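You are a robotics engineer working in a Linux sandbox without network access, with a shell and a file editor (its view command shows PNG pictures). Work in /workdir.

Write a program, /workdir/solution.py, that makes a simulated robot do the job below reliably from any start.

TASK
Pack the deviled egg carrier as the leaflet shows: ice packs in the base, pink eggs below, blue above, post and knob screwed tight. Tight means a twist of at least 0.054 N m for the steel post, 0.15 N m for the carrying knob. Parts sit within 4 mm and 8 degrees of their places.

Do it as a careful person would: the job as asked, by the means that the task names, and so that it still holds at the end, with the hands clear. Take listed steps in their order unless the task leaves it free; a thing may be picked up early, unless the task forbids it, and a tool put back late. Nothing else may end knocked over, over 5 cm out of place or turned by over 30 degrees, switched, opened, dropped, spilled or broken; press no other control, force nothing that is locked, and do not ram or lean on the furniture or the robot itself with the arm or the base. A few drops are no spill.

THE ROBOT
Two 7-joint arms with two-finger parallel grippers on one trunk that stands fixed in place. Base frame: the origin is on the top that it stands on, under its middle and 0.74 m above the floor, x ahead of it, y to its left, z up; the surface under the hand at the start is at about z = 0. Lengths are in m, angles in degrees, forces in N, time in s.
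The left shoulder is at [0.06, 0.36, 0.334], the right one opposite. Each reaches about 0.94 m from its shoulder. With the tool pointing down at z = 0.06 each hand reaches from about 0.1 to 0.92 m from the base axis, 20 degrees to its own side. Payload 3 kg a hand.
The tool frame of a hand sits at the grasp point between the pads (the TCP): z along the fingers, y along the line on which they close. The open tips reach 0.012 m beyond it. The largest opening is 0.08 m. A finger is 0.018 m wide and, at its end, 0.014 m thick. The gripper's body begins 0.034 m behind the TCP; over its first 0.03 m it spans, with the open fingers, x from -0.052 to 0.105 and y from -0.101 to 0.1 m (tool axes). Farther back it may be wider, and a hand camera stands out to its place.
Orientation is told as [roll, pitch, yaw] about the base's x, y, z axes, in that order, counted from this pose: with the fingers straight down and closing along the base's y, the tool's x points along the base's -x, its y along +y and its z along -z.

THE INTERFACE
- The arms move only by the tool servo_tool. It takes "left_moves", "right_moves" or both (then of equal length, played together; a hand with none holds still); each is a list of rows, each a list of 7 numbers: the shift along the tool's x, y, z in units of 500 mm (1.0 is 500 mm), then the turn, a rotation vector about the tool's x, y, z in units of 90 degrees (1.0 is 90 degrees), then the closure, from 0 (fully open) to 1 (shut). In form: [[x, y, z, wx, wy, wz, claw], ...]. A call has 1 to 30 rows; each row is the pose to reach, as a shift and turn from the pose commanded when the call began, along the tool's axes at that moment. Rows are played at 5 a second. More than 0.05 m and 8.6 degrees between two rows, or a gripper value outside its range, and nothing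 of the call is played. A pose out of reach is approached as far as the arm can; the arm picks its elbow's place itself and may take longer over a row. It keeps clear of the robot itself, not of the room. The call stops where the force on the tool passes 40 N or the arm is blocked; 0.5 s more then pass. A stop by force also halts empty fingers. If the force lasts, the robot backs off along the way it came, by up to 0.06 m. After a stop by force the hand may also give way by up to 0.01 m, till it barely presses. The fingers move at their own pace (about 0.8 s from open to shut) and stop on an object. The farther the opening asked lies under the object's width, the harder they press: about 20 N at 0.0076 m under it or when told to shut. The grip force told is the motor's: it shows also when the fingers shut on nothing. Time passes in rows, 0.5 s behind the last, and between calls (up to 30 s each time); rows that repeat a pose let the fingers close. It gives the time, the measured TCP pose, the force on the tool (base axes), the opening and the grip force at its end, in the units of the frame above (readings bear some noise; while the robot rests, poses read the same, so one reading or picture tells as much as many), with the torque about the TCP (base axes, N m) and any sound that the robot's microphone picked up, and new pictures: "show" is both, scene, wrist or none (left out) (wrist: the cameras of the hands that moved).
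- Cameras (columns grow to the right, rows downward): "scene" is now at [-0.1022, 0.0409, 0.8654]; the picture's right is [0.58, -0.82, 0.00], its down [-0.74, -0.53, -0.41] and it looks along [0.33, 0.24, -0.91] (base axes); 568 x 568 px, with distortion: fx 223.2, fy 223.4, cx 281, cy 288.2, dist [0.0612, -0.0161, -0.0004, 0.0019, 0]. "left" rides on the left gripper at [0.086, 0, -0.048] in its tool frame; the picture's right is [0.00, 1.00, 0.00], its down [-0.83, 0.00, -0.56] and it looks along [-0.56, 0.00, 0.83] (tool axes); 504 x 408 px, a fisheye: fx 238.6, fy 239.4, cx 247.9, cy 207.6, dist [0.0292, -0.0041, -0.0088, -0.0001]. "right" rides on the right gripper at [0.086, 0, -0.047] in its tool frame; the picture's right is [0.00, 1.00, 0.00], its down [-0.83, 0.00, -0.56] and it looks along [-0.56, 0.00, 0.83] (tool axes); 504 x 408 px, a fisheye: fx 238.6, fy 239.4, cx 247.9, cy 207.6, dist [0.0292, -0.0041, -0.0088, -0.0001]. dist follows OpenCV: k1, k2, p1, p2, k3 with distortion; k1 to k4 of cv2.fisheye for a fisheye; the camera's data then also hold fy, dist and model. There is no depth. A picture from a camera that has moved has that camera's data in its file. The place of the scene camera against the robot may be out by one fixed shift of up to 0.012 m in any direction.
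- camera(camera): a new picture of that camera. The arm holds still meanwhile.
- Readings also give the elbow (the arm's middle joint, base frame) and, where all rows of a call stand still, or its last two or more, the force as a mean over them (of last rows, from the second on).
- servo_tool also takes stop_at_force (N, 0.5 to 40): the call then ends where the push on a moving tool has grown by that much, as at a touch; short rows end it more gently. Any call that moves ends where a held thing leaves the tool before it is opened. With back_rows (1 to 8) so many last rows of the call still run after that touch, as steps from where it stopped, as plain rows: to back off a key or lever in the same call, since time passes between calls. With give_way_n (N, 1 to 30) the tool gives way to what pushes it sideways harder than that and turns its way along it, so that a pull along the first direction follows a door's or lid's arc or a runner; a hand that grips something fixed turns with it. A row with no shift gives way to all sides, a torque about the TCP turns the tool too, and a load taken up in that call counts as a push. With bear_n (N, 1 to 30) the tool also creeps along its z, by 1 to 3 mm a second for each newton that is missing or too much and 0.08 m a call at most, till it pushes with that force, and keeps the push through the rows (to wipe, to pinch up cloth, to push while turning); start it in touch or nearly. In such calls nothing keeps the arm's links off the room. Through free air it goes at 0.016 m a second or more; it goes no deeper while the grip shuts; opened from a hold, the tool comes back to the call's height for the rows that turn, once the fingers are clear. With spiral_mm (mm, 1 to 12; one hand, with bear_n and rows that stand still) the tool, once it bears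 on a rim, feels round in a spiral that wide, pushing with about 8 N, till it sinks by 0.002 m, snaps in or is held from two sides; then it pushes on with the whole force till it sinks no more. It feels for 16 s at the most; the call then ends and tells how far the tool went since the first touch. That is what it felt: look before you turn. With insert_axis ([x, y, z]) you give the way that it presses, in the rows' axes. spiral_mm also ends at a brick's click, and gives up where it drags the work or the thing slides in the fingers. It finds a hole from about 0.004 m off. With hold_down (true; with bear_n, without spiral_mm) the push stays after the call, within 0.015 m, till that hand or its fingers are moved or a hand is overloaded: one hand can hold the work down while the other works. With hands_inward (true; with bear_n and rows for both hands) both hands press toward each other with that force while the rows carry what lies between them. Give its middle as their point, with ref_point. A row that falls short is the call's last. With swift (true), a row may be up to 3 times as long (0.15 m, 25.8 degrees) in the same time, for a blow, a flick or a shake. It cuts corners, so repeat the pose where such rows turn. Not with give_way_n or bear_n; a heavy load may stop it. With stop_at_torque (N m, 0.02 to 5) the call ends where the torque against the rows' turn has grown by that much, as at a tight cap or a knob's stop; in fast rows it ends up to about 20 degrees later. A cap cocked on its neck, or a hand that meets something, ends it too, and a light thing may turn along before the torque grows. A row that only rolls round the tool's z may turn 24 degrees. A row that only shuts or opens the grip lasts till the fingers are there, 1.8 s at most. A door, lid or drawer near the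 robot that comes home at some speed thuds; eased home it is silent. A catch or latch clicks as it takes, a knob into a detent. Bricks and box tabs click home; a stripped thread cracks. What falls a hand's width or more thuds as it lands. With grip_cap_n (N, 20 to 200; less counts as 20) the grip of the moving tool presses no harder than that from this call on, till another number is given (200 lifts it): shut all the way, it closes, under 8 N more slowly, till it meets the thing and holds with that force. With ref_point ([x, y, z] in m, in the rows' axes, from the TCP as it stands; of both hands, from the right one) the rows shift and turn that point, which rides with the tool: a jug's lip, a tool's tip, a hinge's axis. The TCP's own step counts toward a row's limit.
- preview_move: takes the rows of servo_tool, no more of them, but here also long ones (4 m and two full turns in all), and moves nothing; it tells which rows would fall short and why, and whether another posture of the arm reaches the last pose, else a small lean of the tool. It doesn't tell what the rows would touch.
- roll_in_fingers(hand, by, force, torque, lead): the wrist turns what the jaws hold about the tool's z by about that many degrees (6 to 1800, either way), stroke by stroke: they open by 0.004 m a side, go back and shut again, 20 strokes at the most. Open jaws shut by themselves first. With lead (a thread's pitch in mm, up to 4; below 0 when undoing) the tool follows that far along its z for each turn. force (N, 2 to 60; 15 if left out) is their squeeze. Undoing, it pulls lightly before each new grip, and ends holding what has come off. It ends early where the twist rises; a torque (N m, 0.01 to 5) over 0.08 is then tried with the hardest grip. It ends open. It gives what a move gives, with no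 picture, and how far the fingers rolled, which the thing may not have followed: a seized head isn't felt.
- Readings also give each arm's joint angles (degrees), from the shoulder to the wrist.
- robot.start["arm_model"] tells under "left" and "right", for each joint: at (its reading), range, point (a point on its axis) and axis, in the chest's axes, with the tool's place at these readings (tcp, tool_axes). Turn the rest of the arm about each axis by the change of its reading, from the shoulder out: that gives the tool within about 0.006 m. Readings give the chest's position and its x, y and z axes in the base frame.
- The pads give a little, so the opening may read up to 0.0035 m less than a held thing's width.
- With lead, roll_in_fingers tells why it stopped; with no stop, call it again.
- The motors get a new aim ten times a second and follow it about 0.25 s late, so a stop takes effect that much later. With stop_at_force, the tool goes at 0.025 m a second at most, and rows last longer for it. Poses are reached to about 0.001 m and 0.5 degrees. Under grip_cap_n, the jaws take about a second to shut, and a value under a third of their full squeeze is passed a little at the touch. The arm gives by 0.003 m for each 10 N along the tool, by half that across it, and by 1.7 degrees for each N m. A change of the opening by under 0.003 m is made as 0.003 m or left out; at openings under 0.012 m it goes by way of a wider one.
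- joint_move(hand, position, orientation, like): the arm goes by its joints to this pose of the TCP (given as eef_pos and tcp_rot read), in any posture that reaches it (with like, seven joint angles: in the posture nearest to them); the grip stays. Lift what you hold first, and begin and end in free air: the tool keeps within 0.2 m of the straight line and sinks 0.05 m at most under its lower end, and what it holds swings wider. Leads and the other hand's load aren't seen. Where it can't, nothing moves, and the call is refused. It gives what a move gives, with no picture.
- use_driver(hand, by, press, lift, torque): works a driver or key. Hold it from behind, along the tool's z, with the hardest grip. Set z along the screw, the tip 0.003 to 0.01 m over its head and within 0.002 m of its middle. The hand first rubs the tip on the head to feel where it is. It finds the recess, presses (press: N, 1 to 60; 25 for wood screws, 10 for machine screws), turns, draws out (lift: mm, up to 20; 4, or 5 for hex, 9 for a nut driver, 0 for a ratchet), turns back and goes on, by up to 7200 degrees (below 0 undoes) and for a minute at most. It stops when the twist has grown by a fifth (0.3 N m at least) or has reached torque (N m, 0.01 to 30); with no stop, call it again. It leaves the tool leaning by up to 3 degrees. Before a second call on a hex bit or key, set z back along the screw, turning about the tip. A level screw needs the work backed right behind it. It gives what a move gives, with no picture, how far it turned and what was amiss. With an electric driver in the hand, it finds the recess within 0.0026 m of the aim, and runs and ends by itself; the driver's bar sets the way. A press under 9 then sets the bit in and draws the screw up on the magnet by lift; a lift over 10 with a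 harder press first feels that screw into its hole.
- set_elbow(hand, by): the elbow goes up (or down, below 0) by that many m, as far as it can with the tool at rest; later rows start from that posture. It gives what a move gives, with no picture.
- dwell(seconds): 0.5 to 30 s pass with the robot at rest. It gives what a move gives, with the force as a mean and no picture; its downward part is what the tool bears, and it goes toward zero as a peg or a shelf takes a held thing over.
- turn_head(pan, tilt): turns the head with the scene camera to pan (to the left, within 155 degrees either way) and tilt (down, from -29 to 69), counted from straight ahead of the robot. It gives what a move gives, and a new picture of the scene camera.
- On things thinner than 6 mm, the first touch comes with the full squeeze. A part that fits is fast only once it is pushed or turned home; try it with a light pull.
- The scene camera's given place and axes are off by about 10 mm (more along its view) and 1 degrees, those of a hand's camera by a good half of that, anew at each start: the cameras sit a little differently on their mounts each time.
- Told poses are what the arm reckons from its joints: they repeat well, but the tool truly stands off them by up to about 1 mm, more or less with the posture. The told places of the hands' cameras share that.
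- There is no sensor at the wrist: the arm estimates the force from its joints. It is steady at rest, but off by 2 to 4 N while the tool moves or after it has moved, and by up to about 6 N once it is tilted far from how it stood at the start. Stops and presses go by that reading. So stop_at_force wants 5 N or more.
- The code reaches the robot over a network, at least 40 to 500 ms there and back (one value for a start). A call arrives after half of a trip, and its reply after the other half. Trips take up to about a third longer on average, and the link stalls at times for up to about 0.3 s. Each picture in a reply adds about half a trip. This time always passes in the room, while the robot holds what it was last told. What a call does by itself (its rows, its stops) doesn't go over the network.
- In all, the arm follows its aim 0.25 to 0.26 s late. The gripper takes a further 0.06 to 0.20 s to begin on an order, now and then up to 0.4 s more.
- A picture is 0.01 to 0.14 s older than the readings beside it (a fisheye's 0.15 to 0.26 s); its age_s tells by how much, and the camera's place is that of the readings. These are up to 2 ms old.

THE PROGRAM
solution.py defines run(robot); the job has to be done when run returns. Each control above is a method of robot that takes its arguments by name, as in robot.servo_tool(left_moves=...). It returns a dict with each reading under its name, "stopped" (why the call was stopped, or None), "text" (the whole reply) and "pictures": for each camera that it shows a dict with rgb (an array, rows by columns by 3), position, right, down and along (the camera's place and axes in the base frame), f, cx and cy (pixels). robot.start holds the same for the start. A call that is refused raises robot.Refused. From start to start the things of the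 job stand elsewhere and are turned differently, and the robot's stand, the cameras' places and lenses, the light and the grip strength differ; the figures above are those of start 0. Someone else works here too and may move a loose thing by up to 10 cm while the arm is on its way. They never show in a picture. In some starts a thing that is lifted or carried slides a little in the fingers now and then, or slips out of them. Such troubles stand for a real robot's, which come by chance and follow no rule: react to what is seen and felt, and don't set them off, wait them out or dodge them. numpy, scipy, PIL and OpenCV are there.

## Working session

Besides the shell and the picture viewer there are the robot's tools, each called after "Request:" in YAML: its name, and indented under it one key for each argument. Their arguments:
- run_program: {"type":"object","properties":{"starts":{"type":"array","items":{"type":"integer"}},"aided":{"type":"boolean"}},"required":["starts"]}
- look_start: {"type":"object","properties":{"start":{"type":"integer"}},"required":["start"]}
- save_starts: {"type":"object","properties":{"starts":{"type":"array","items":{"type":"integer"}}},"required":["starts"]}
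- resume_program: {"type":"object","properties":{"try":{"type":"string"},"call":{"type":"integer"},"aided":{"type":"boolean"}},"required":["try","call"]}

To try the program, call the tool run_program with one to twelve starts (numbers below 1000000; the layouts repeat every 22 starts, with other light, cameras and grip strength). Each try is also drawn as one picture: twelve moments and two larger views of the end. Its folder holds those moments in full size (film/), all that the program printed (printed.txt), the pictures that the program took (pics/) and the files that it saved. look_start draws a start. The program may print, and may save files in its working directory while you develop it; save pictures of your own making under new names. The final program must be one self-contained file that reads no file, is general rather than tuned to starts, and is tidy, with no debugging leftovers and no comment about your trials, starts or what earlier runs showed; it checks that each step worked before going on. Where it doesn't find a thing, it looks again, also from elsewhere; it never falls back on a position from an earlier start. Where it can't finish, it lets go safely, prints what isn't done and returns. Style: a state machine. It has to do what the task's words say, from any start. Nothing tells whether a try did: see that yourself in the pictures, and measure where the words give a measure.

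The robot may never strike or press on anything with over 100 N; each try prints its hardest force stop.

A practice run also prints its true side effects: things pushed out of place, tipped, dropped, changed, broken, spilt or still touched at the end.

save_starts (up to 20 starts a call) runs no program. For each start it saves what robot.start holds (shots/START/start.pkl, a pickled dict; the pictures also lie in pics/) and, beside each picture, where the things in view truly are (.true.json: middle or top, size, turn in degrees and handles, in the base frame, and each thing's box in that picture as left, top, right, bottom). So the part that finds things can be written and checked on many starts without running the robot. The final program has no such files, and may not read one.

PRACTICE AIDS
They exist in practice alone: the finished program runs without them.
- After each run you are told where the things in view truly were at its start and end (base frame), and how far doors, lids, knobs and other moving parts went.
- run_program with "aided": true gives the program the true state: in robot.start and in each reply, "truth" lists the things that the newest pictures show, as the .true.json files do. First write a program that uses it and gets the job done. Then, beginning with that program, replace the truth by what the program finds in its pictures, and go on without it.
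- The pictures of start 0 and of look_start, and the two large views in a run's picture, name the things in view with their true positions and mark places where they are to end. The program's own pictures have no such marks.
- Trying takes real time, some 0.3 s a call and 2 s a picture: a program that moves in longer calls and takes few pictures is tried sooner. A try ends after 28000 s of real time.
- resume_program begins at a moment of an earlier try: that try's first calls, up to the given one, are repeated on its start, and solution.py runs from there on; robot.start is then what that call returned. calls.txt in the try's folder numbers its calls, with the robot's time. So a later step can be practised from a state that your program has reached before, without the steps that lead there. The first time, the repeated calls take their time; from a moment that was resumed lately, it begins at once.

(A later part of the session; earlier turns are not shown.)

```bash
cd /workdir; cat src/g_table.py src/h_plan.py
```

```text
# ---------------------------------------------------------------------------------------------------------------------
# What is known about the table
# ---------------------------------------------------------------------------------------------------------------------

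STOCK = {BASE: 1, TRAY: 2, COVER: 1, PACK: 2, KNOB: 1, PINK: 4, BLUE: 4, BOARD: 1, BLOCK: 1}
POST_IN_BLOCK = pose(z=.004)


@dataclass(eq=False)
class Thing:
    kind: Kind
    frame: np.ndarray
    home: bool = False  # whether it is known to sit right, or to be tight


class Table:
    """The walls, the things that lie loose, and the stack: the carrier's base with all that is packed on it."""

    def __init__(self, walls):
        self.walls = walls
        self.stands, self.clutter, self.loose, self.stack = [], [], [], []

    @property
    def base(self):
        return self.stack[0]

    def things(self, without=()):
        return [thing for thing in self.loose + self.stack if thing not in without]

    def lying(self, kind):
        return [thing for thing in self.loose if thing.kind is kind]

    def boxes(self, without=()):
        filled = [each for thing in self.things(without) for each in boxes_of(thing.kind, thing.frame)]
        return self.stands + self.clutter + filled

    def note(self, thing, frame):
        """Takes note of a thing's new pose. The stack moves as one."""
        change = frame @ np.linalg.inv(thing.frame)
        for each in self.stack if thing in self.stack else [thing]:
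            each.frame = change @ each.frame

    def level_at(self, frame):
        """The height of what a small thing stands on: the board or the table."""
        boards = [boxes_of(BOARD, board.frame)[0] for board in self.lying(BOARD)]
        return max([0.] + [each[6] for each in boards if plan_distance(frame[:3, 3], np.array(each))[0] < 0])


def level(frame, height=None):
    return pose(frame[0, 3], frame[1, 3], frame[2, 3] if height is None else height, yaw_of(frame))


def hidden_by(things):
    """A test of which points a view cannot see for the things in front of them."""
    def hidden(view, points):
        lines = points[:, None] + np.linspace(0, 1, 50)[:, None] ** 1.5 * (view.place - points)[:, None]
        out = np.zeros(len(points), bool)
        for thing in things:
            own = carried(np.linalg.inv(thing.frame), lines)
            if np.linalg.norm(own, axis=-1).min() < .15:
                for half_x, half_y, top, corner in thing.kind.tiers:
                    inside = plan_distance(own, np.array([0, 0, 0, half_x, half_y, corner]))[0] < .002
                    inside &= (own[..., 2] > -.002) & (own[..., 2] < top + .002)
                    out |= inside.any(1) & ~inside[:, 0]
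        return out
    return hidden


def sighted(thing, views, table, doubt=FLAT, pivot=SAME):
    """A thing's pose as some views show it, or None if it is not where it is thought to be.

    The doubt is counted along the axes of a pivot, which is a pose in the thing's frame.
    """
    back = np.linalg.inv(pivot)
    pieces = [(carried(back, points), look, roughness) for points, look, roughness in thing.kind.outlines]
    frame, agreement, count = fit(pieces, thing.frame @ pivot, views, doubt, hidden=hidden_by(table.things([thing])))
    return frame @ back if agreement > .35 and count > 10 else None


def find_stack(views, table):
    """Finds the partly packed carrier again: where it was, or else by its topmost broad part. Tells if it did."""
    top = [thing for thing in table.stack if thing.kind in (BASE, TRAY, COVER)][-1]
    xs, ys = (np.arange(middle - .25, middle + .25, CELL) for middle in top.frame[:2, 3])
    for guess in [top.frame] + [frame for frame, _ in candidates(top.kind, views, xs, ys, 3, top.frame[2, 3])]:
        was = top.frame
        table.note(top, pose(*guess[:3, 3], yaw_of(was) + wrapped(yaw_of(guess) - yaw_of(was), 180)))
        frame = sighted(table.base, views_of(views, guess), table)
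        if frame is not None:
            table.note(table.base, frame)
            return True
        table.note(top, was)
    return False


def settled(egg, views, table):
    """An egg's pose, set flat on what it stands on unless it clearly leans."""
    if tilt_of(egg.frame) > 14:
        return egg.frame
    return fit(egg.kind.outlines, level(egg.frame, table.level_at(egg.frame)), views_of(views, egg.frame), FLAT)[0]


def take_stock(views, table):
    """Finds all that is not yet packed, and what else is in the way. Gives the kinds of which some are missing."""
    xs, ys = np.arange(-.05, table.walls[0], CELL), np.arange(-.55, table.walls[1], CELL)
    table.stands, table.clutter, table.loose = find_stands(views, table.walls), [], []
    missing = [BASE] if table.stack and not find_stack(views, table) else []
    for kind, count in STOCK.items():
        count -= sum(thing.kind is kind for thing in table.stack)
        taken = ROBOT_FEET + (table.stands if kind is BOARD else table.boxes(table.lying(BOARD)))
        found = [Thing(kind, frame) for frame in find(kind, views, xs, ys, count, taken)] if count else []
        (table.stack if kind is BASE else table.loose).extend(found)
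        if len(found) < count:
            missing.append(kind)
    for egg in table.lying(PINK) + table.lying(BLUE):
        egg.frame = settled(egg, views, table)
    if not any(thing.kind is POST for thing in table.stack):
        table.loose += [Thing(POST, block.frame @ POST_IN_BLOCK) for block in table.lying(BLOCK)]
    table.clutter = find_clutter(views, table.walls, ROBOT_FEET + table.boxes())
    return missing


# ---------------------------------------------------------------------------------------------------------------------
# Planning: which hand takes a thing how, and by way of which spot
# ---------------------------------------------------------------------------------------------------------------------

HOVER = .075
AWKWARD = 4.5


@dataclass(frozen=True, eq=False)
class Grip:
    tool: np.ndarray  # the tool's pose in the thing's frame
    width: float
    cost: float


@dataclass(frozen=True, eq=False)
class Handling:
    grips: list
    play: float            # how much wider than the thing the fingers open to take it
    release: float         # how much wider they open to let it go
    rise: float = .04      # the straight lift that takes it clear
    tips: tuple = (SAME,)  # poses, from how it lies, into which the closing fingers may tip it


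def grips(height, yaws, leans, width, along=0., cost=0.):
    return [Grip(pose(along, 0, height, yaw) @ DOWN @ pose(pitch=lean), width, cost + (lean / 40) ** 2 + (lean < 0) / 2)
            for yaw in yaws for lean in leans]


def egg_grips(yaw):
    width = np.hypot(.054 * np.sin(np.radians(yaw)), .041 * np.cos(np.radians(yaw)))
    cost = 1.2 * abs(np.sin(np.radians(2 * yaw))) + .7 * abs(np.sin(np.radians(yaw)))
    return [grip for height, extra in ((.02, 0), (.023, .6))
            for grip in grips(height, [yaw], (0, 15, 30, 45, -15), width, cost=cost + extra)]


def tipped(roll):
    """An ice pack tipped about one of its long lower edges."""
    edge = -np.sign(roll) * .011
    return pose(y=edge, z=.001) @ pose(roll=roll) @ pose(y=-edge)


ALL_ROUND = range(0, 360, 15)
EGG_HANDLING = Handling([grip for yaw in ALL_ROUND for grip in egg_grips(yaw)], .013, .007)
HANDLING = {
    BASE: Handling(grips(.025, (80, 90, 100, 260, 270, 280), (0, 10, 20, -10), .024), .012, .011, .045),
    PACK: Handling([grip for along in (-.026, .026) for grip in grips(.022, (0, 180), (0, 15, -15), .0293, along)],
                   .016, .005, tips=(SAME, tipped(12), tipped(-12), tipped(20), tipped(-20))),
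    TRAY: Handling(grips(.04, ALL_ROUND, (0, 12, 24, -12), .0215), .02, .012),
    PINK: EGG_HANDLING,
    BLUE: EGG_HANDLING,
    POST: Handling(grips(.099, ALL_ROUND, (0, 15, 30, 45, -15), .0113), .022, .018, .05),
    COVER: Handling(grips(.1065, ALL_ROUND, (0,), .0338) + grips(.1085, ALL_ROUND, (12, -12), .0338, cost=1), .02, .016),
    KNOB: Handling(grips(.025, ALL_ROUND, (0, 12, 24, -12), .0367), .018, .014),
}


@dataclass(frozen=True, eq=False)
class Goal:
    frames: list           # poses, all as good, at which a thing may be let go
    rise: float = .04      # from how far above it is lowered
    inside: tuple = ()     # things into which the fingers reach
    upright: bool = False  # whether the tool has to point straight down


@dataclass(frozen=True, eq=False)
class Landing:
    """A tool pose at a thing, with the postures before and after: drawn back empty, and raised with the load."""
    tool: np.ndarray
    hover: np.ndarray
    raised: np.ndarray
    cost: float


@dataclass(frozen=True, eq=False)
class Plan:
    hand: str
    thing: Thing
    grip: Grip
    goal: Goal
    take: Landing
    put: Landing
    cost: float


def load_balls(kind, in_tool):
    """Small balls spread through a held thing, in the tool's frame."""
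    points = []
    for half_x, half_y, top, corner in kind.tiers:
        steps = [np.linspace(-half, half, 2 * int(half / .03) + 3) for half in (half_x - .003, half_y - .003)]
        grid = np.array(list(itertools.product(*steps, np.linspace(.004, top - .003, int(top / .04) + 2))))
        points.append(grid[plan_distance(grid, np.array([0, 0, 0, half_x, half_y, corner]))[0] < 0])
    points = carried(in_tool, np.vstack(points))
    return np.column_stack([points, np.full(len(points), .0035)])


def carrier_box(frame, grown=0.):
    """The room that the carrier takes while it is packed."""
    return box(frame, .079 + grown, .071 + grown, .105, .004 + grown)


def unease(hand, places):
    """How far places on the table lie outside the ring in which an arm works well with the tool upright."""
    reach = np.linalg.norm(np.asarray(places)[..., :2] - SHOULDER[hand][:2], axis=-1)
    return (.36 - reach).clip(0) + (reach - .68).clip(0)


def estimates(space, tools, openings, rise):
    """For tool poses, a lower bound of the cost of landing there: infinite where the hand or the reach forbids it."""
    tracks = np.stack([tools @ pose(z=-back) for back in (0, .02, .045, HOVER)]
                      + [shifted(tools, (0, 0, rise * share)) for share in (.4, 1)], 1)
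    shapes = np.array([hand_shape(opening) for opening in openings])[:, None]
    costs = np.full(len(tools), np.inf)
    for i in np.flatnonzero(space.tool_gap(tracks[:, :1], shapes)[:, 0] > 0):
        options = postures(space.hand, tools[i])
        if len(options) and (gap := space.tool_gap(tracks[i], shapes[i]).min()) > 0:
            costs[i] = strain(options).min() + 2 * max(0., 1 - gap / .007) ** 2
    return costs


def landings(space, tool, rise, estimate):
    """A few unlike ways for the arm to land at a tool pose."""
    found, options = [], space.free_postures(tool)
    least = strain(postures(space.hand, tool)).min()
    for _ in range(8):
        if not len(options) or len(found) > 2:
            break
        joints, unlike = options[0], 10
        ends = [nearest_posture(space.hand, end, joints, 45) for end in (tool @ pose(z=-HOVER), shifted(tool, (0, 0, rise)))]
        if all(end is not None for end in ends):
            gap = space.arm_gap(link_frames(space.hand, [joints, *ends])).min()
            if gap > 0:
                found.append(Landing(tool, *ends, estimate + strain([joints, *ends]).max() - least + max(0., 1 - gap / .02)))
                unlike = 60
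        options = options[np.abs(options - joints).max(1) > unlike]
    return found


@dataclass(eq=False)
class Take:
    """One way to take a thing up. The arm's postures are only worked out once they are wanted."""
    space: Space
    grip: Grip
    tool: np.ndarray
    rise: float
    estimate: float

    @cached_property
    def landings(self):
        return landings(self.space, self.tool, self.rise, self.estimate)


def easiest(takes):
    """The way to take a thing that costs least once the arm's postures are worked out, and that cost."""
    best = None, np.inf
    for take in takes:
        if take.estimate < best[1] - .2:
            best = min([best] + [(take, landing.cost) for landing in take.landings], key=lambda each: each[1])
    return best


class Planner:
    def __init__(self, table, parked):
        self.table, self.parked = table, parked

    def space(self, hand, without=(), extra=(), **options):
        return Space(hand, self.table.walls, [*self.table.boxes(without), *extra], self.parked[OTHER[hand]], **options)

    def loaded_space(self, hand, thing, in_tool, opening):
        return self.space(hand, self.riders(thing), opening=opening, load=load_balls(thing.kind, in_tool),
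                          load_up=in_tool[:3, 2])

    def riders(self, thing):
        return self.table.stack if thing in self.table.stack else [thing]

    def takes(self, thing, extra=()):
        """The ways to take a thing up, the likeliest first."""
        handling, found = HANDLING[thing.kind], []
        ways = list(itertools.product(handling.grips, handling.tips))
        tools = np.array([thing.frame @ tip @ grip.tool for grip, tip in ways])
        for hand in HANDS:
            space = self.space(hand, self.riders(thing), extra)
            costs = estimates(space, tools, [grip.width + handling.play for grip, _ in ways], handling.rise)
            found += [Take(space, grip, tool, handling.rise, cost + grip.cost + tilt_of(tip) / 15)
                      for cost, (grip, tip), tool in zip(costs, ways, tools) if cost < np.inf]
        return sorted(found, key=lambda take: take.estimate)

    def direct(self, thing, goal, takes, joints=None, limit=np.inf):
        """The cheapest plan to bring a thing to a goal in one grip. Given the arms' joints, the routes are checked.

        The search works out a take, then a tool pose at the goal, then the routes, always where the cost is least.
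        """
        spaces = {hand: self.space(hand, [*self.riders(thing), *goal.inside]) for hand in HANDS}
        order, routes = itertools.count(), 0
        queue = [(take.estimate, next(order), take) for take in takes if not goal.upright or tilt_of(take.grip.tool) < 1]
        while queue and queue[0][0] < limit and routes < 6 and next(order) < 2500:
            item = heapq.heappop(queue)[2]
            if isinstance(item, Plan):
                if joints is None or self.has_routes(item, joints[item.hand]):
                    return item
                routes += 1
            elif isinstance(item, Take):
                tools = np.array(goal.frames) @ item.grip.tool
                openings = [item.grip.width + HANDLING[thing.kind].release] * len(tools)
                costs = estimates(spaces[item.space.hand], tools, openings, goal.rise) if item.landings else ()
                for cost, tool in sorted(zip(costs, tools), key=lambda each: each[0])[:4]:
                    heapq.heappush(queue, (item.landings[0].cost + cost, next(order), (item, tool, cost)))
            else:
                take, tool, cost = item
                for up, down in itertools.product(take.landings, landings(spaces[take.space.hand], tool, goal.rise, cost)):
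                    change = np.abs(up.raised - down.raised)
                    if change[:6].max() < 130:
                        plan = Plan(take.space.hand, thing, take.grip, goal, up, down, up.cost + down.cost + change.max() / 300)
                        heapq.heappush(queue, (plan.cost, next(order), plan))
        return None

    def has_routes(self, plan, joints):
        empty = self.space(plan.hand, opening=plan.grip.width + HANDLING[plan.thing.kind].play)
        loaded = self.loaded_space(plan.hand, plan.thing, np.linalg.inv(plan.grip.tool), plan.grip.width)
        return bool(loaded.route(plan.take.raised, plan.put.raised) and empty.route(joints, plan.take.hover))

    def free_spots(self, thing, hands, kept_free):
        """Poses on the bare table where a thing has room, within easy reach of some hands; the best first."""
        boxes = np.array(ROBOT_FEET + self.table.boxes([thing]) + list(kept_free))
        places = table_grid(np.arange(.1, self.table.walls[0] - .12, .015), np.arange(-.3, self.table.walls[1] - .08, .015))
        places, spots = places.reshape(-1, 3), []
        for yaw in (0, 45, 90, 135) if thing.kind.turns else (0,):
            underside = load_balls(thing.kind, pose(yaw=yaw))
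            underside = underside[underside[:, 2] == underside[:, 2].min()]
            gaps = box_gap(np.pad(places, ((0, 0), (0, 1)))[:, None] + underside, boxes)
            costs = 15 * sum(unease(hand, places) for hand in hands) - 25 * gaps + np.linalg.norm(places - thing.frame[:3, 3], axis=1)
            costs[gaps < .01] = np.inf
            for _ in range(6):
                best = np.argmin(costs)
                if costs[best] < np.inf:
                    spots.append((costs[best], pose(*places[best], yaw)))
                    costs[np.linalg.norm(places - places[best], axis=1) < .05] = np.inf
        return [frame for _, frame in sorted(spots, key=lambda spot: spot[0])]

    def by_way_of_spot(self, thing, goal, takes, joints, kept_free, limit=np.inf):
        """The plan that sets a thing down on a spot from which it gets to its goal well, or None."""
        take = easiest(takes)[0]
        if not take or thing.kind in (BASE, POST):
            return None
        hands = {take.space.hand, min(HANDS, key=lambda hand: unease(hand, goal.frames[0][:3, 3]))}
        best, lying, found = None, thing.frame, 0
        for spot in self.free_spots(thing, hands, kept_free)[:16]:
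            frames = [spot @ turn @ tip for tip in HANDLING[thing.kind].tips[:3]
                      for turn in ([SAME, HALF_TURN] if thing.kind.turns else [pose(yaw=yaw) for yaw in ALL_ROUND[::2]])]
            first = self.direct(thing, Goal(frames), takes, joints, limit - 1)
            if first:
                thing.frame = spot
                second = self.direct(thing, goal, self.takes(thing), limit=limit - first.cost)
                thing.frame = lying
                if second:
                    best, limit, found = first, first.cost + second.cost, found + 1
            if found > 1:
                break
        return best

    def upright_over(self, thing, height, opening):
        """The hand and the landing that set the tool upright at some height in a packed part, with room to turn it."""
        tools, found = np.array([thing.frame @ pose(z=height, yaw=yaw) @ DOWN for yaw in ALL_ROUND]), []
        for hand in HANDS:
            space = self.space(hand, [thing, self.table.base])
            for tool, cost in zip(tools, estimates(space, tools, [opening] * len(tools), HOVER)):
                for landing in landings(space, tool, HOVER, cost) if cost < np.inf else ():
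                    off_middle = abs(landing.hover[6] - (JOINT_LOW[6] + JOINT_HIGH[6]) / 2)
                    found.append((landing.cost + off_middle / 60 + 30 * unease(hand, tool[:3, 3]), hand, landing))
        if not found:
            raise Trouble(f'no hand gets at the {thing.kind.name} from above')
        return min(found, key=lambda each: each[0])[1:]

    def toward(self, things, goal, joints):
        """The next move that brings one of some like things to a goal or nearer to it, or None."""
        takes = {thing: self.takes(thing) for thing in things}
        things = sorted((thing for thing in things if takes[thing]), key=lambda thing: takes[thing][0].estimate)
        best, kept_free = None, [carrier_box(self.table.base.frame, .03)]
        for thing in things:
            best = self.direct(thing, goal, takes[thing], joints, best.cost - .5 if best else np.inf) or best
        for thing in things if not best or best.cost > AWKWARD else ():
            first = self.by_way_of_spot(thing, goal, takes[thing], joints, kept_free, best.cost if best else np.inf)
            if first:
                return first
        return best
```

```bash
cd /workdir; cat src/c_view.py src/d_parts.py src/e_find.py
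```

```text
# ---------------------------------------------------------------------------------------------------------------------
# Pictures
# ---------------------------------------------------------------------------------------------------------------------

# Each material's range of tints, as log(red / green) and log(blue / green) counted from the table's wood.
TINTS = {'wood': ((.02, .06), (-.1, -.38)), 'white': ((-.27, .37), (-.24, .2)), 'teal': ((-.62, .35), (-2.5, .2)),
         'navy': ((-.68, .95), (-1., 1.2)), 'blue': ((-.48, .48), (-.68, .68)), 'pink': ((.04, .47), (.3, .56)),
         'yolk': ((-.07, -.6), (0, -1.5)), 'red': ((.6, -.1), (2., .2)), 'green': ((-.7, -.4), (-1.8, -.5))}


class Camera:
    """What is learnt about one camera: how it truly sits on its mount, and how it renders the table's wood."""

    def __init__(self):
        self.fix = np.zeros(6)
        self.wood = None


class View:
    """One picture with its geometry. Pixels that show the robot itself or the lens's border are masked out."""

    def __init__(self, picture, camera, robot_balls):
        self.camera = camera
        self.rgb = np.asarray(picture['rgb'])
        self.told_place = np.array(picture['position'], float)
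        axes = np.array([picture['right'], picture['down'], picture['along']], float).T
        self.told_axes = Rotation.from_matrix(axes).as_matrix()
        self.focal = np.array([picture['f'], picture['fy']])
        self.centre = np.array([picture['cx'], picture['cy']])
        self.dist = np.array(picture['dist'], float)
        self.fisheye = picture['model'] == 'fisheye'
        self.aim()
        self.clear = self.clear_pixels(robot_balls)
        red, green, blue = cv2.split(np.log(cv2.GaussianBlur(self.rgb.astype(np.float32), (0, 0), .7) + 3))
        self.tint = np.dstack([red - green, blue - green, (red + green + blue) / 3])
        self.shares = None

    def likeness(self, look):
        """An image that is about 1 higher on surfaces of that look than beside them."""
        if look in ('pale', 'dark'):
            return self.tint[..., 2] * (3 if look == 'pale' else -2)
        if self.shares is None:
            tints = self.tint[..., :2] - self.camera.wood[:2].astype(np.float32)
            weights = []
            for start, end in np.float32(list(TINTS.values())):
                along = ((tints - start) @ (end - start) / ((end - start) ** 2).sum()).clip(0, 1)
                miss = ((tints - start - along[..., None] * (end - start)) ** 2).sum(-1)
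                weights.append(1 / (miss + .003) ** 2)
            self.shares = dict(zip(TINTS, np.uint8(255 * (weights / np.sum(weights, 0)))))
        return sum(self.shares[name] / np.float32(255) for name in look.split())

    def aim(self, fix=None):
        fix = self.camera.fix if fix is None else fix
        self.place = self.told_place + self.told_axes @ fix[:3]
        self.axes = self.told_axes @ Rotation.from_rotvec(fix[3:]).as_matrix()

    def project(self, points):
        seen, k = (points - self.place) @ self.axes, self.dist
        if self.fisheye:
            radius = np.hypot(seen[..., 0], seen[..., 1]) + 1e-12
            angle = np.arctan2(radius, seen[..., 2])
            bent = angle * np.polyval([*k[3::-1], 1], np.minimum(angle, 1.3) ** 2)
            return seen[..., :2] * (bent / radius)[..., None] * self.focal + self.centre
        flat = seen[..., :2] / np.maximum(seen[..., 2:], 1e-3)
        square = (flat ** 2).sum(-1, keepdims=True)
        bent = flat * np.polyval([k[4], k[1], k[0], 1], np.minimum(square, 3.5))
        return (bent + 2 * flat * (flat @ k[[3, 2]])[..., None] + square * k[[3, 2]]) * self.focal + self.centre

    def sight(self, pixels):
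        """Directions of a hand camera's pixels, in the camera's own axes."""
        flat = (pixels - self.centre) / self.focal
        bent = np.linalg.norm(flat, axis=-1, keepdims=True) + 1e-12
        angle = bent
        for _ in range(6):
            angle = bent / np.polyval([*self.dist[3::-1], 1], angle ** 2)
        return np.concatenate([flat * np.sin(angle) / bent, np.cos(angle)], -1)

    def clear_pixels(self, robot_balls):
        clear = np.full(self.rgb.shape[:2], 0 if self.fisheye else 1, np.uint8)
        if self.fisheye:
            cv2.circle(clear, tuple(int(v) for v in self.centre), int(1.08 * self.focal[0]), 1, -1)
            clear[int(self.centre[1] + .58 * self.focal[1]):] = 0
        clear[:2] = clear[-2:] = clear[:, :2] = clear[:, -2:] = 0
        turns = np.linspace(0, 2 * np.pi, 12, endpoint=False)
        for *middle, radius in robot_balls:
            way = np.array(middle) - self.place
            if way @ self.axes[:, 2] > radius / 2 and np.linalg.norm(way) > 1.5 * radius:
                across = np.linalg.svd(way[None])[2][1:]
                rim = middle + 1.1 * radius * np.column_stack([np.cos(turns), np.sin(turns)]) @ across
                cv2.fillPoly(clear, [self.project(rim).clip(-3000, 3000).round().astype(np.int32)], 0)
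        return clear

    def sample(self, image, points, pixels=None):
        """An image's values where points are seen, and whether they are in clear view."""
        pixels = self.project(points) if pixels is None else pixels
        grid = pixels.reshape(len(pixels), -1, 2).clip(-9, 3000).astype(np.float32)
        values = cv2.remap(image, grid, None, cv2.INTER_LINEAR).reshape(pixels.shape[:-1] + image.shape[2:])
        return values, cv2.remap(self.clear, grid, None, cv2.INTER_NEAREST).reshape(pixels.shape[:-1]) > 0


def table_grid(xs, ys, height=0.):
    return np.stack([*np.meshgrid(xs, ys, indexing='ij'), np.full((len(xs), len(ys)), height)], -1)


def learn_wood(views):
    """Notes for each camera the tint of the table, which is the reddest of the large surfaces that it sees."""
    grid = table_grid(np.arange(.05, .7, .01), np.arange(-.4, .9, .01))
    for camera in {view.camera for view in views}:
        samples = [view.sample(view.tint, grid) for view in views if view.camera is camera]
        tints = np.vstack([tint[seen] for tint, seen in samples] + [np.zeros((1, 3))])
        low, high = np.percentile(tints[:, 0], (65, 90))
        camera.wood = np.median(tints[(tints[:, 0] >= low) & (tints[:, 0] <= high)], 0)


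def find_walls(views):
    """The x of the back wall and the y of the left wall: the lines at which the table's wood ends. None if unseen."""
    lines = np.arange(0, 1.1, .003), np.arange(-.6, 1.4, .003)
    support = [np.zeros(len(line)) for line in lines]
    for view in views:
        tint, seen = view.sample(view.tint, table_grid(*lines))
        red = cv2.blur(tint[..., 0] - view.camera.wood[0], (3, 3))
        for axis in (0, 1):
            inner, outer = np.roll(red, 3, axis), np.roll(red, -3, axis)
            wood = seen & (np.abs(red) < .09)
            ends = np.roll(wood, 3, axis) & np.roll(wood, 8, axis) & np.roll(seen, -3, axis) & (inner - outer > .08)
            beyond = np.roll(wood, -12, axis)
            support[axis] += ((inner - outer).clip(0, .2) / .2 * ends - 2 * beyond).sum(1 - axis)
    support = [np.convolve(counts, np.ones(3) / 3, 'same') for counts in support]
    if min(counts.max() for counts in support) < 12:
        return None
    return np.array([line[np.argmax(counts)] for line, counts in zip(lines, support)])


def calibrate(views):
    """Finds how the hand cameras truly sit: so that the sight lines to details seen in two pictures meet."""
    cameras = list({view.camera: None for view in views})
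    sift = cv2.SIFT_create(nfeatures=1200, contrastThreshold=.012, enable_precise_upscale=True)
    details = []
    for view in views:
        grey = cv2.normalize(view.tint[..., 2].clip(2.5, None), None, 0, 255, cv2.NORM_MINMAX, cv2.CV_8U)
        points, codes = sift.detectAndCompute(grey, cv2.erode(view.clear, np.ones((7, 7))))
        details.append((view.sight(cv2.KeyPoint_convert(points)), codes, np.array([point.size for point in points])))
    pairs = []
    for a, b in itertools.combinations(range(len(views)), 2):
        for best, second in cv2.BFMatcher().knnMatch(details[a][1], details[b][1], k=2):
            if best.distance < .75 * second.distance and details[a][2][best.queryIdx] < 9:
                pairs.append((a, b, *details[a][0][best.queryIdx], *details[b][0][best.trainIdx]))
    pairs = np.array(pairs).reshape(-1, 8)

    def misses(fixes):
        for view in views:
            view.aim(fixes.reshape(-1, 6)[cameras.index(view.camera)])
        places, axes = np.array([view.place for view in views]), np.array([view.axes for view in views])
        a, b = pairs[:, :2].T.astype(int)
        first, second = np.einsum('nij,nj->ni', axes[a], pairs[:, 2:5]), np.einsum('nij,nj->ni', axes[b], pairs[:, 5:])
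        span = places[b] - places[a]
        scale = np.sqrt((np.cross(first, span) ** 2 + np.cross(second, span) ** 2).sum(1) + 1e-12)
        return np.append((np.cross(first, second) * span).sum(1) / scale * views[0].focal[0], fixes * 10)

    fixes = np.concatenate([camera.fix for camera in cameras])
    for tolerance in (4, 2, 1, .5, .3):
        fixes = least_squares(misses, fixes, loss='cauchy', f_scale=tolerance, x_scale=.01).x
    agreed = int((np.abs(misses(fixes)[:len(pairs)]) < .6).sum())
    for camera, fix in zip(cameras, fixes.reshape(-1, 6)):
        camera.fix = fix
    return agreed


# ---------------------------------------------------------------------------------------------------------------------
# The things on the table. Each has its origin in the middle of its underside, with x along its length.
# ---------------------------------------------------------------------------------------------------------------------

def slab(half_x, half_y, corner, *heights):
    """The corner points of a rounded rectangle, at each of some heights."""
    turns = np.radians([quarter + part for quarter in range(0, 360, 90) for part in np.linspace(.1, 89.9, 7)])
    ring = np.column_stack([np.cos(turns), np.sin(turns)])
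    ring = ring * corner + np.sign(ring) * (half_x - corner, half_y - corner)
    return np.vstack([np.column_stack([ring, np.full(len(ring), height)]) for height in heights])


def drum(radius, *heights):
    return slab(radius, radius, radius, *heights)


@dataclass(frozen=True, eq=False)
class Kind:
    name: str
    tiers: tuple     # what it fills, as boxes: half length, half width, top, corner radius
    outlines: tuple  # how it looks, as convex pieces: points, look, roughness
    mark: tuple      # how it shows from above: height, half length, half width, corner radius, band width, look
    turns: int = 2   # how often it is the same in a full turn; 0 if it is round


def egg_kind(colour, look):
    white = [drum(share, height) * (.027, .0205, 1) for share, height in ((.45, 0), (.75, .006), (.97, .013), (1, .017))]
    yolk = [drum(1, .018, .022) * (.0145, .0125, 1), drum(.008, .029)]
    return Kind(f'{colour} egg', ((.027, .0205, .018, .02), (.014, .013, .031, .013)),
                ((np.vstack(white), look, 0), (np.vstack(yolk), 'yolk wood', .0015)),
                (.021, .024, .024, .024, .011, colour))


BASE = Kind('base', ((.075, .067, .034, .005),),
            ((np.vstack([slab(.0737, .0659, .0055, 0), slab(.0747, .0666, .0055, .034)]), 'teal blue', 0),),
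            (.017, .075, .067, .005, .03, 'teal blue'))
PACK = Kind('ice pack', ((.057, .015, .02, .004),),
            ((np.vstack([slab(.0528, .0108, .001, 0), slab(.0566, .0146, .0047, .004, .0185),
                         slab(.0551, .0131, .003, .02)]), 'navy blue', 0),), (.012, .057, .016, .004, .02, 'navy'))
TRAY = Kind('tray', ((.071, .063, .009, .005), (.011, .011, .042, .011)),
            ((slab(.0706, .0626, .0047, 0, .004), 'white', 0), (drum(.0065, .0425), 'dark', 0)),
            (.003, .071, .063, .005, .03, 'white'))
PINK, BLUE = egg_kind('pink', 'pink'), egg_kind('blue', 'blue teal')
POST = Kind('post', ((.006, .006, .123, .006),), ((drum(.006, .008, .109), 'dark', 0),), (), 0)
COVER = Kind('cover', ((.079, .071, .093, .004), (.017, .017, .107, .017)),
             ((drum(.0168, .0925, .1075), 'teal blue', 0), (slab(.0777, .0698, .0046, 0, .092), 'white', .0008)),
             (.1, .018, .018, .018, .02, 'teal'))
KNOB = Kind('knob', ((.019, .019, .033, .019),),
            ((np.vstack([drum(.0183, .019, .03), drum(.0163, .033)]), 'teal blue', .0008),),
            (.025, .02, .02, .02, .02, 'teal'), 0)
BLOCK = Kind('block', ((.025, .025, .034, .001),), ((slab(.025, .025, .001, .034), 'pale', 0),),
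             (.034, .025, .025, .001, .017, 'pale'), 4)
BOARD = Kind('board', ((.135, .075, .01, .012),), ((slab(.135, .075, .012, .01), 'pale', .001),),
             (.01, .135, .075, .012, .03, 'pale'))
EGGS = (PINK, BLUE)


def boxes_of(kind, frame):
    """The boxes that a thing fills, grown by as much as its tilt needs."""
    lean = np.sin(np.radians(tilt_of(frame))) if frame[2, 2] > 0 else 1.
    return [box(shifted(frame, frame[:3, 2] * top / 2), half_x + lean * top / 2, half_y + lean * top / 2,
                frame[2, 3] + top * frame[2, 2].clip(0) + lean * half_y, corner)
            for half_x, half_y, top, corner in kind.tiers]


# ---------------------------------------------------------------------------------------------------------------------
# Finding things in pictures
# ---------------------------------------------------------------------------------------------------------------------

CELL = .003
BARE = .55
STAND_WIDTH = .42
STAND_SLOPE = 1.4
CLUTTER_HEIGHT = .08

# How far a pose may be off: metres along the thing's x, y, z and radians about them.
FLAT = np.array([.02, .02, .0005, 1e-4, 1e-4, .5])
FREE = np.array([.02, .02, .01, .3, .3, .5])


def outline(view, points, count=64):
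    """Points spread round the outline of a convex piece as a view sees it, and the outward direction in the picture."""
    ways = points - view.place
    axes = np.linalg.svd(ways.mean(0)[None])[2]
    seen = ways @ axes.T
    flat = seen[:, 1:] / np.abs(seen[:, :1]).clip(1e-3)
    ring = cv2.convexHull(np.float32(flat * 1000), returnPoints=False)[:, 0]
    corners = points[np.append(ring, ring[0])]
    unit = (corners - view.place) / np.linalg.norm(corners - view.place, axis=1, keepdims=True)
    run = np.append(0, np.cumsum(np.linalg.norm(np.diff(unit, axis=0), axis=1))) * view.focal[0]
    stops = np.linspace(0, run[-1], int(np.clip(run[-1] / 3, 10, count)), endpoint=False)
    behind, here, ahead = (np.column_stack([np.interp(stops + by, run[:-1], column, period=run[-1])
                                            for column in corners[:-1].T]) for by in (-1, 0, 1))
    along = view.project(ahead) - view.project(behind)
    outward = along[:, ::-1] * (1, -1) / np.linalg.norm(along, axis=1, keepdims=True).clip(1e-9)
    return here, outward * np.sign((outward * (view.project(here) - view.project(points.mean(0)))).sum())


def edges(view, image, points, outward, reach):
    """Across each outline point, the offset in pixels at which a look ends (NaN if nowhere), and if it is in view."""
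    offsets = np.arange(-reach - 3, reach + 3.1, .5)
    pixels = view.project(points)[:, None] + offsets[:, None] * outward[:, None]
    values, seen = view.sample(image, None, pixels)
    seen = seen[:, np.abs(offsets) < 3.1].all(1)
    drop = np.minimum(values[:, :-12], values[:, 3:-9]) - np.maximum(values[:, 9:-3], values[:, 12:])
    slope = values[:, 5:-7] - values[:, 7:-5]
    best = np.argmax((drop.clip(None, .8) + .5 * slope.clip(0, 1)) * np.exp(-.5 * (offsets[6:-6] / reach) ** 2), axis=1)
    rows = np.arange(len(points))
    colours = view.sample(view.rgb, None, pixels)[0].astype(float)
    change = np.linalg.norm(colours[:, 2:] - colours[:, :-2], axis=-1)
    window = best[:, None] + np.arange(1, 10)
    weights = change[rows[:, None], window] ** 3 + 1e-9
    found = (offsets[window + 1] * weights).sum(1) / weights.sum(1)
    return np.where(seen & (drop[rows, best] > .3), found, np.nan), seen


def nudged(frame, by):
    step = np.eye(4)
    step[:3, :3], step[:3, 3] = cv2.Rodrigues(by[3:])[0], by[:3]
    return frame @ step


def fit(pieces, guess, views, doubt, reaches=(8, 5, 3, 2), hidden=None):
    """Moves a guessed pose till its outlines lie on the edges in the pictures.

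    Gives the pose, the share of the outline in view that agrees with it, and how many outline points were in view.
    """
    images = {(view, look): view.likeness(look) for view in views for _, look, _ in pieces}
    by = np.zeros(6)
    for reach in reaches:
        marks, in_view = [], 0
        frame = nudged(guess, by)
        for view, (corners, look, roughness) in itertools.product(views, pieces):
            points, outward = outline(view, carried(frame, corners))
            offsets, seen = edges(view, images[view, look], points, outward, reach)
            if hidden is not None:
                seen &= ~hidden(view, points)
            used = seen & ~np.isnan(offsets)
            in_view += seen.sum()
            slack = np.hypot(1, roughness * view.focal[0] / np.linalg.norm(points.mean(0) - view.place))
            aims, outward = ((view.project(points) * outward).sum(1) + offsets) / slack, outward / slack
            marks.append((view, carried(np.linalg.inv(frame), points[used]), outward[used], aims[used]))

        def misses(trial):
            moved = nudged(guess, trial)
            return np.concatenate([(view.project(carried(moved, own)) * outward).sum(1) - aims
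                                   for view, own, outward, aims in marks])

        miss = misses(by)
        slopes = np.column_stack([(misses(by + step) - miss) / 1e-5 for step in np.eye(6) * 1e-5])
        step = np.zeros(6)
        for tolerance in np.geomspace(reach, reach / 4, 5):
            weighted = slopes.T / (1 + ((miss + slopes @ step) / tolerance) ** 2) ** 2 / 4
            step = -np.linalg.solve(weighted @ slopes + np.diag(doubt ** -2), weighted @ miss + by / doubt ** 2)
        by = by + step
    return nudged(guess, by), float((np.abs(misses(by)) < 1.2).sum() / max(in_view, 1)), int(in_view)


def views_of(views, frame, count=6):
    """The nearest views that have a place in clear sight."""
    point = frame[None, :3, 3] + (0, 0, .01)
    views = [view for view in views if view.sample(view.clear, point)[1][0]]
    return sorted(views, key=lambda view: np.linalg.norm(view.place - point))[:count]


def from_above(views, look, xs, ys, height):
    """How like a look each cell of a level plane is, as a mean over the views; and whether any view sees it."""
    grid = table_grid(xs, ys, height)
    total, weight = np.zeros((2, len(xs), len(ys)), np.float32)
    for view in views:
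        values, seen = view.sample(view.likeness(look), grid)
        if look == 'pale':
            on_wood = seen * view.sample(view.likeness('wood yolk'), grid)[0]
            usual = cv2.blur(values * on_wood, (99, 99)) / (cv2.blur(on_wood, (99, 99)) + 1e-6)
            values = ((values - usual) * on_wood).clip(-.5, 1.2)
        nearness = seen * ((view.place[2] - height) / ((grid - view.place) ** 2).sum(-1)) ** 2
        total += values * nearness
        weight += nearness
    return total / (weight + 1e-9), weight > 0


def candidates(kind, views, xs, ys, count, floor=0.):
    """The likeliest poses of a kind of thing that lies at some height, by how well its mark fits the views from above."""
    height, half_x, half_y, corner, band, look = kind.mark
    image, seen = from_above(views, look, xs, ys, floor + height)
    span = np.arange(-(size := int((np.hypot(half_x, half_y) + .02) / CELL)), size + 1) * CELL
    yaws = np.arange(0, 360 / kind.turns, 10 if half_x > .03 else 22.5) if kind.turns and corner < half_x else [0.]
    scores = []
    for yaw in yaws:
        rim = plan_distance(table_grid(span, span), np.array(box(pose(yaw=yaw), half_x, half_y, 0, corner)))[0]
        inside, around = (rim < 0) & (rim > -band), (rim > .003) & (rim < .016)
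        scores.append(cv2.filter2D(image, -1, inside / inside.sum() - around / around.sum()))
    best, score = np.argmax(scores, 0), np.max(scores, 0) * seen
    found = []
    while len(found) < count and score.max() > .22:
        i, j = np.unravel_index(np.argmax(score), score.shape)
        found.append((pose(xs[i], ys[j], floor, yaws[best[i, j]]), score[i, j]))
        cv2.circle(score, (int(j), int(i)), int(max(1.6 * half_y, .03) / CELL), 0, -1)
    return found


def pin_down(kind, guess, views):
    """A thing's pose from a rough place, with its turn still open; and how well the pictures agree."""
    views = views_of(views, guess)
    if not views:
        return guess, 0.
    round_mark = kind.mark[3] == kind.mark[1]
    yaws = [0] if kind.turns != 2 or kind in (PACK, BOARD) else np.arange(0, 180, 22.5) if round_mark else (0, 90)
    doubt = FREE if kind in EGGS else FLAT
    trials = [fit(kind.outlines, guess @ pose(yaw=yaw), views[:4], doubt, (7, 5, 3)) for yaw in yaws]
    return fit(kind.outlines, max(trials, key=lambda trial: trial[1])[0], views, doubt, (5, 3, 2, 2))[:2]


def find(kind, views, xs, ys, count, taken):
    """Up to count things of a kind that lie on the table outside the boxes that are taken, the surest first."""
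    found = []
    for guess, score in candidates(kind, views, xs, ys, count + 8):
        others = np.array(taken + [each for _, frame in found for each in boxes_of(kind, frame)])
        if plan_distance(guess[:3, 3], others)[0].min() > .004:
            frame, agreement = pin_down(kind, guess, views)
            if agreement > .45 and apart(frame, guess) < .015:
                found.append((agreement + score, frame))
    return [frame for _, frame in sorted(found, key=lambda each: -each[0])[:count]]


def find_stands(views, walls):
    """The leaflets' sloping stands along the back wall, as wedges."""
    xs, ys = np.arange(walls[0] - .25, walls[0] - .06, CELL), np.arange(-.9, walls[1] - .01, CELL)
    wood = from_above(views, 'wood', xs, ys, 0.)[0]
    covered = np.percentile(wood[xs > walls[0] - .185], 85, axis=0) < BARE
    covered = np.concatenate([[0], cv2.medianBlur(np.uint8(covered)[None], 9)[0], [0]])
    stands = []
    for first, last in np.flatnonzero(np.diff(covered)).reshape(-1, 2):
        if (last - first) * CELL > STAND_WIDTH / 2:
            bare = wood[xs < walls[0] - .13, max(first, last - int(STAND_WIDTH / CELL)):last] > BARE
            feet = xs[np.argmax(np.cumsum(bare - .3, 0), 0)]
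            depth = walls[0] - (np.median(feet[feet > xs[0]]) if (feet > xs[0]).any() else xs[0])
            stands.append(box(pose(walls[0] - depth / 2, ys[last - 3] - STAND_WIDTH / 2), depth / 2,
                              STAND_WIDTH / 2 + .008, STAND_SLOPE * depth / 2, slope=STAND_SLOPE))
    return stands


def find_clutter(views, walls, known):
    """Tiles that cover whatever else stands on the table or is not seen. By the back wall, that may be a stand."""
    xs, ys = np.arange(.09, walls[0] - .04, .01), np.arange(-.7, walls[1] - .03, .01)
    from_known = plan_distance(table_grid(xs, ys)[:, :, None], np.array(known))[0].min(-1)
    filled = (from_above(views, 'wood', xs, ys, 0.)[0] < BARE) & (from_known > .015)
    filled = cv2.morphologyEx(np.uint8(filled), cv2.MORPH_OPEN, np.ones((3, 3)))
    tiles = filled[:len(xs) // 3 * 3, :len(ys) // 3 * 3].reshape(len(xs) // 3, 3, -1, 3).sum((1, 3))
    tops = (STAND_SLOPE * (xs[:, None] - walls[0] + .23) * (from_known > .1)).clip(CLUTTER_HEIGHT)
    return [box(pose(xs[i], ys[j]), .022, .022, tops[i, j], .01) for i, j in np.argwhere(tiles > 1) * 3 + 1]
```

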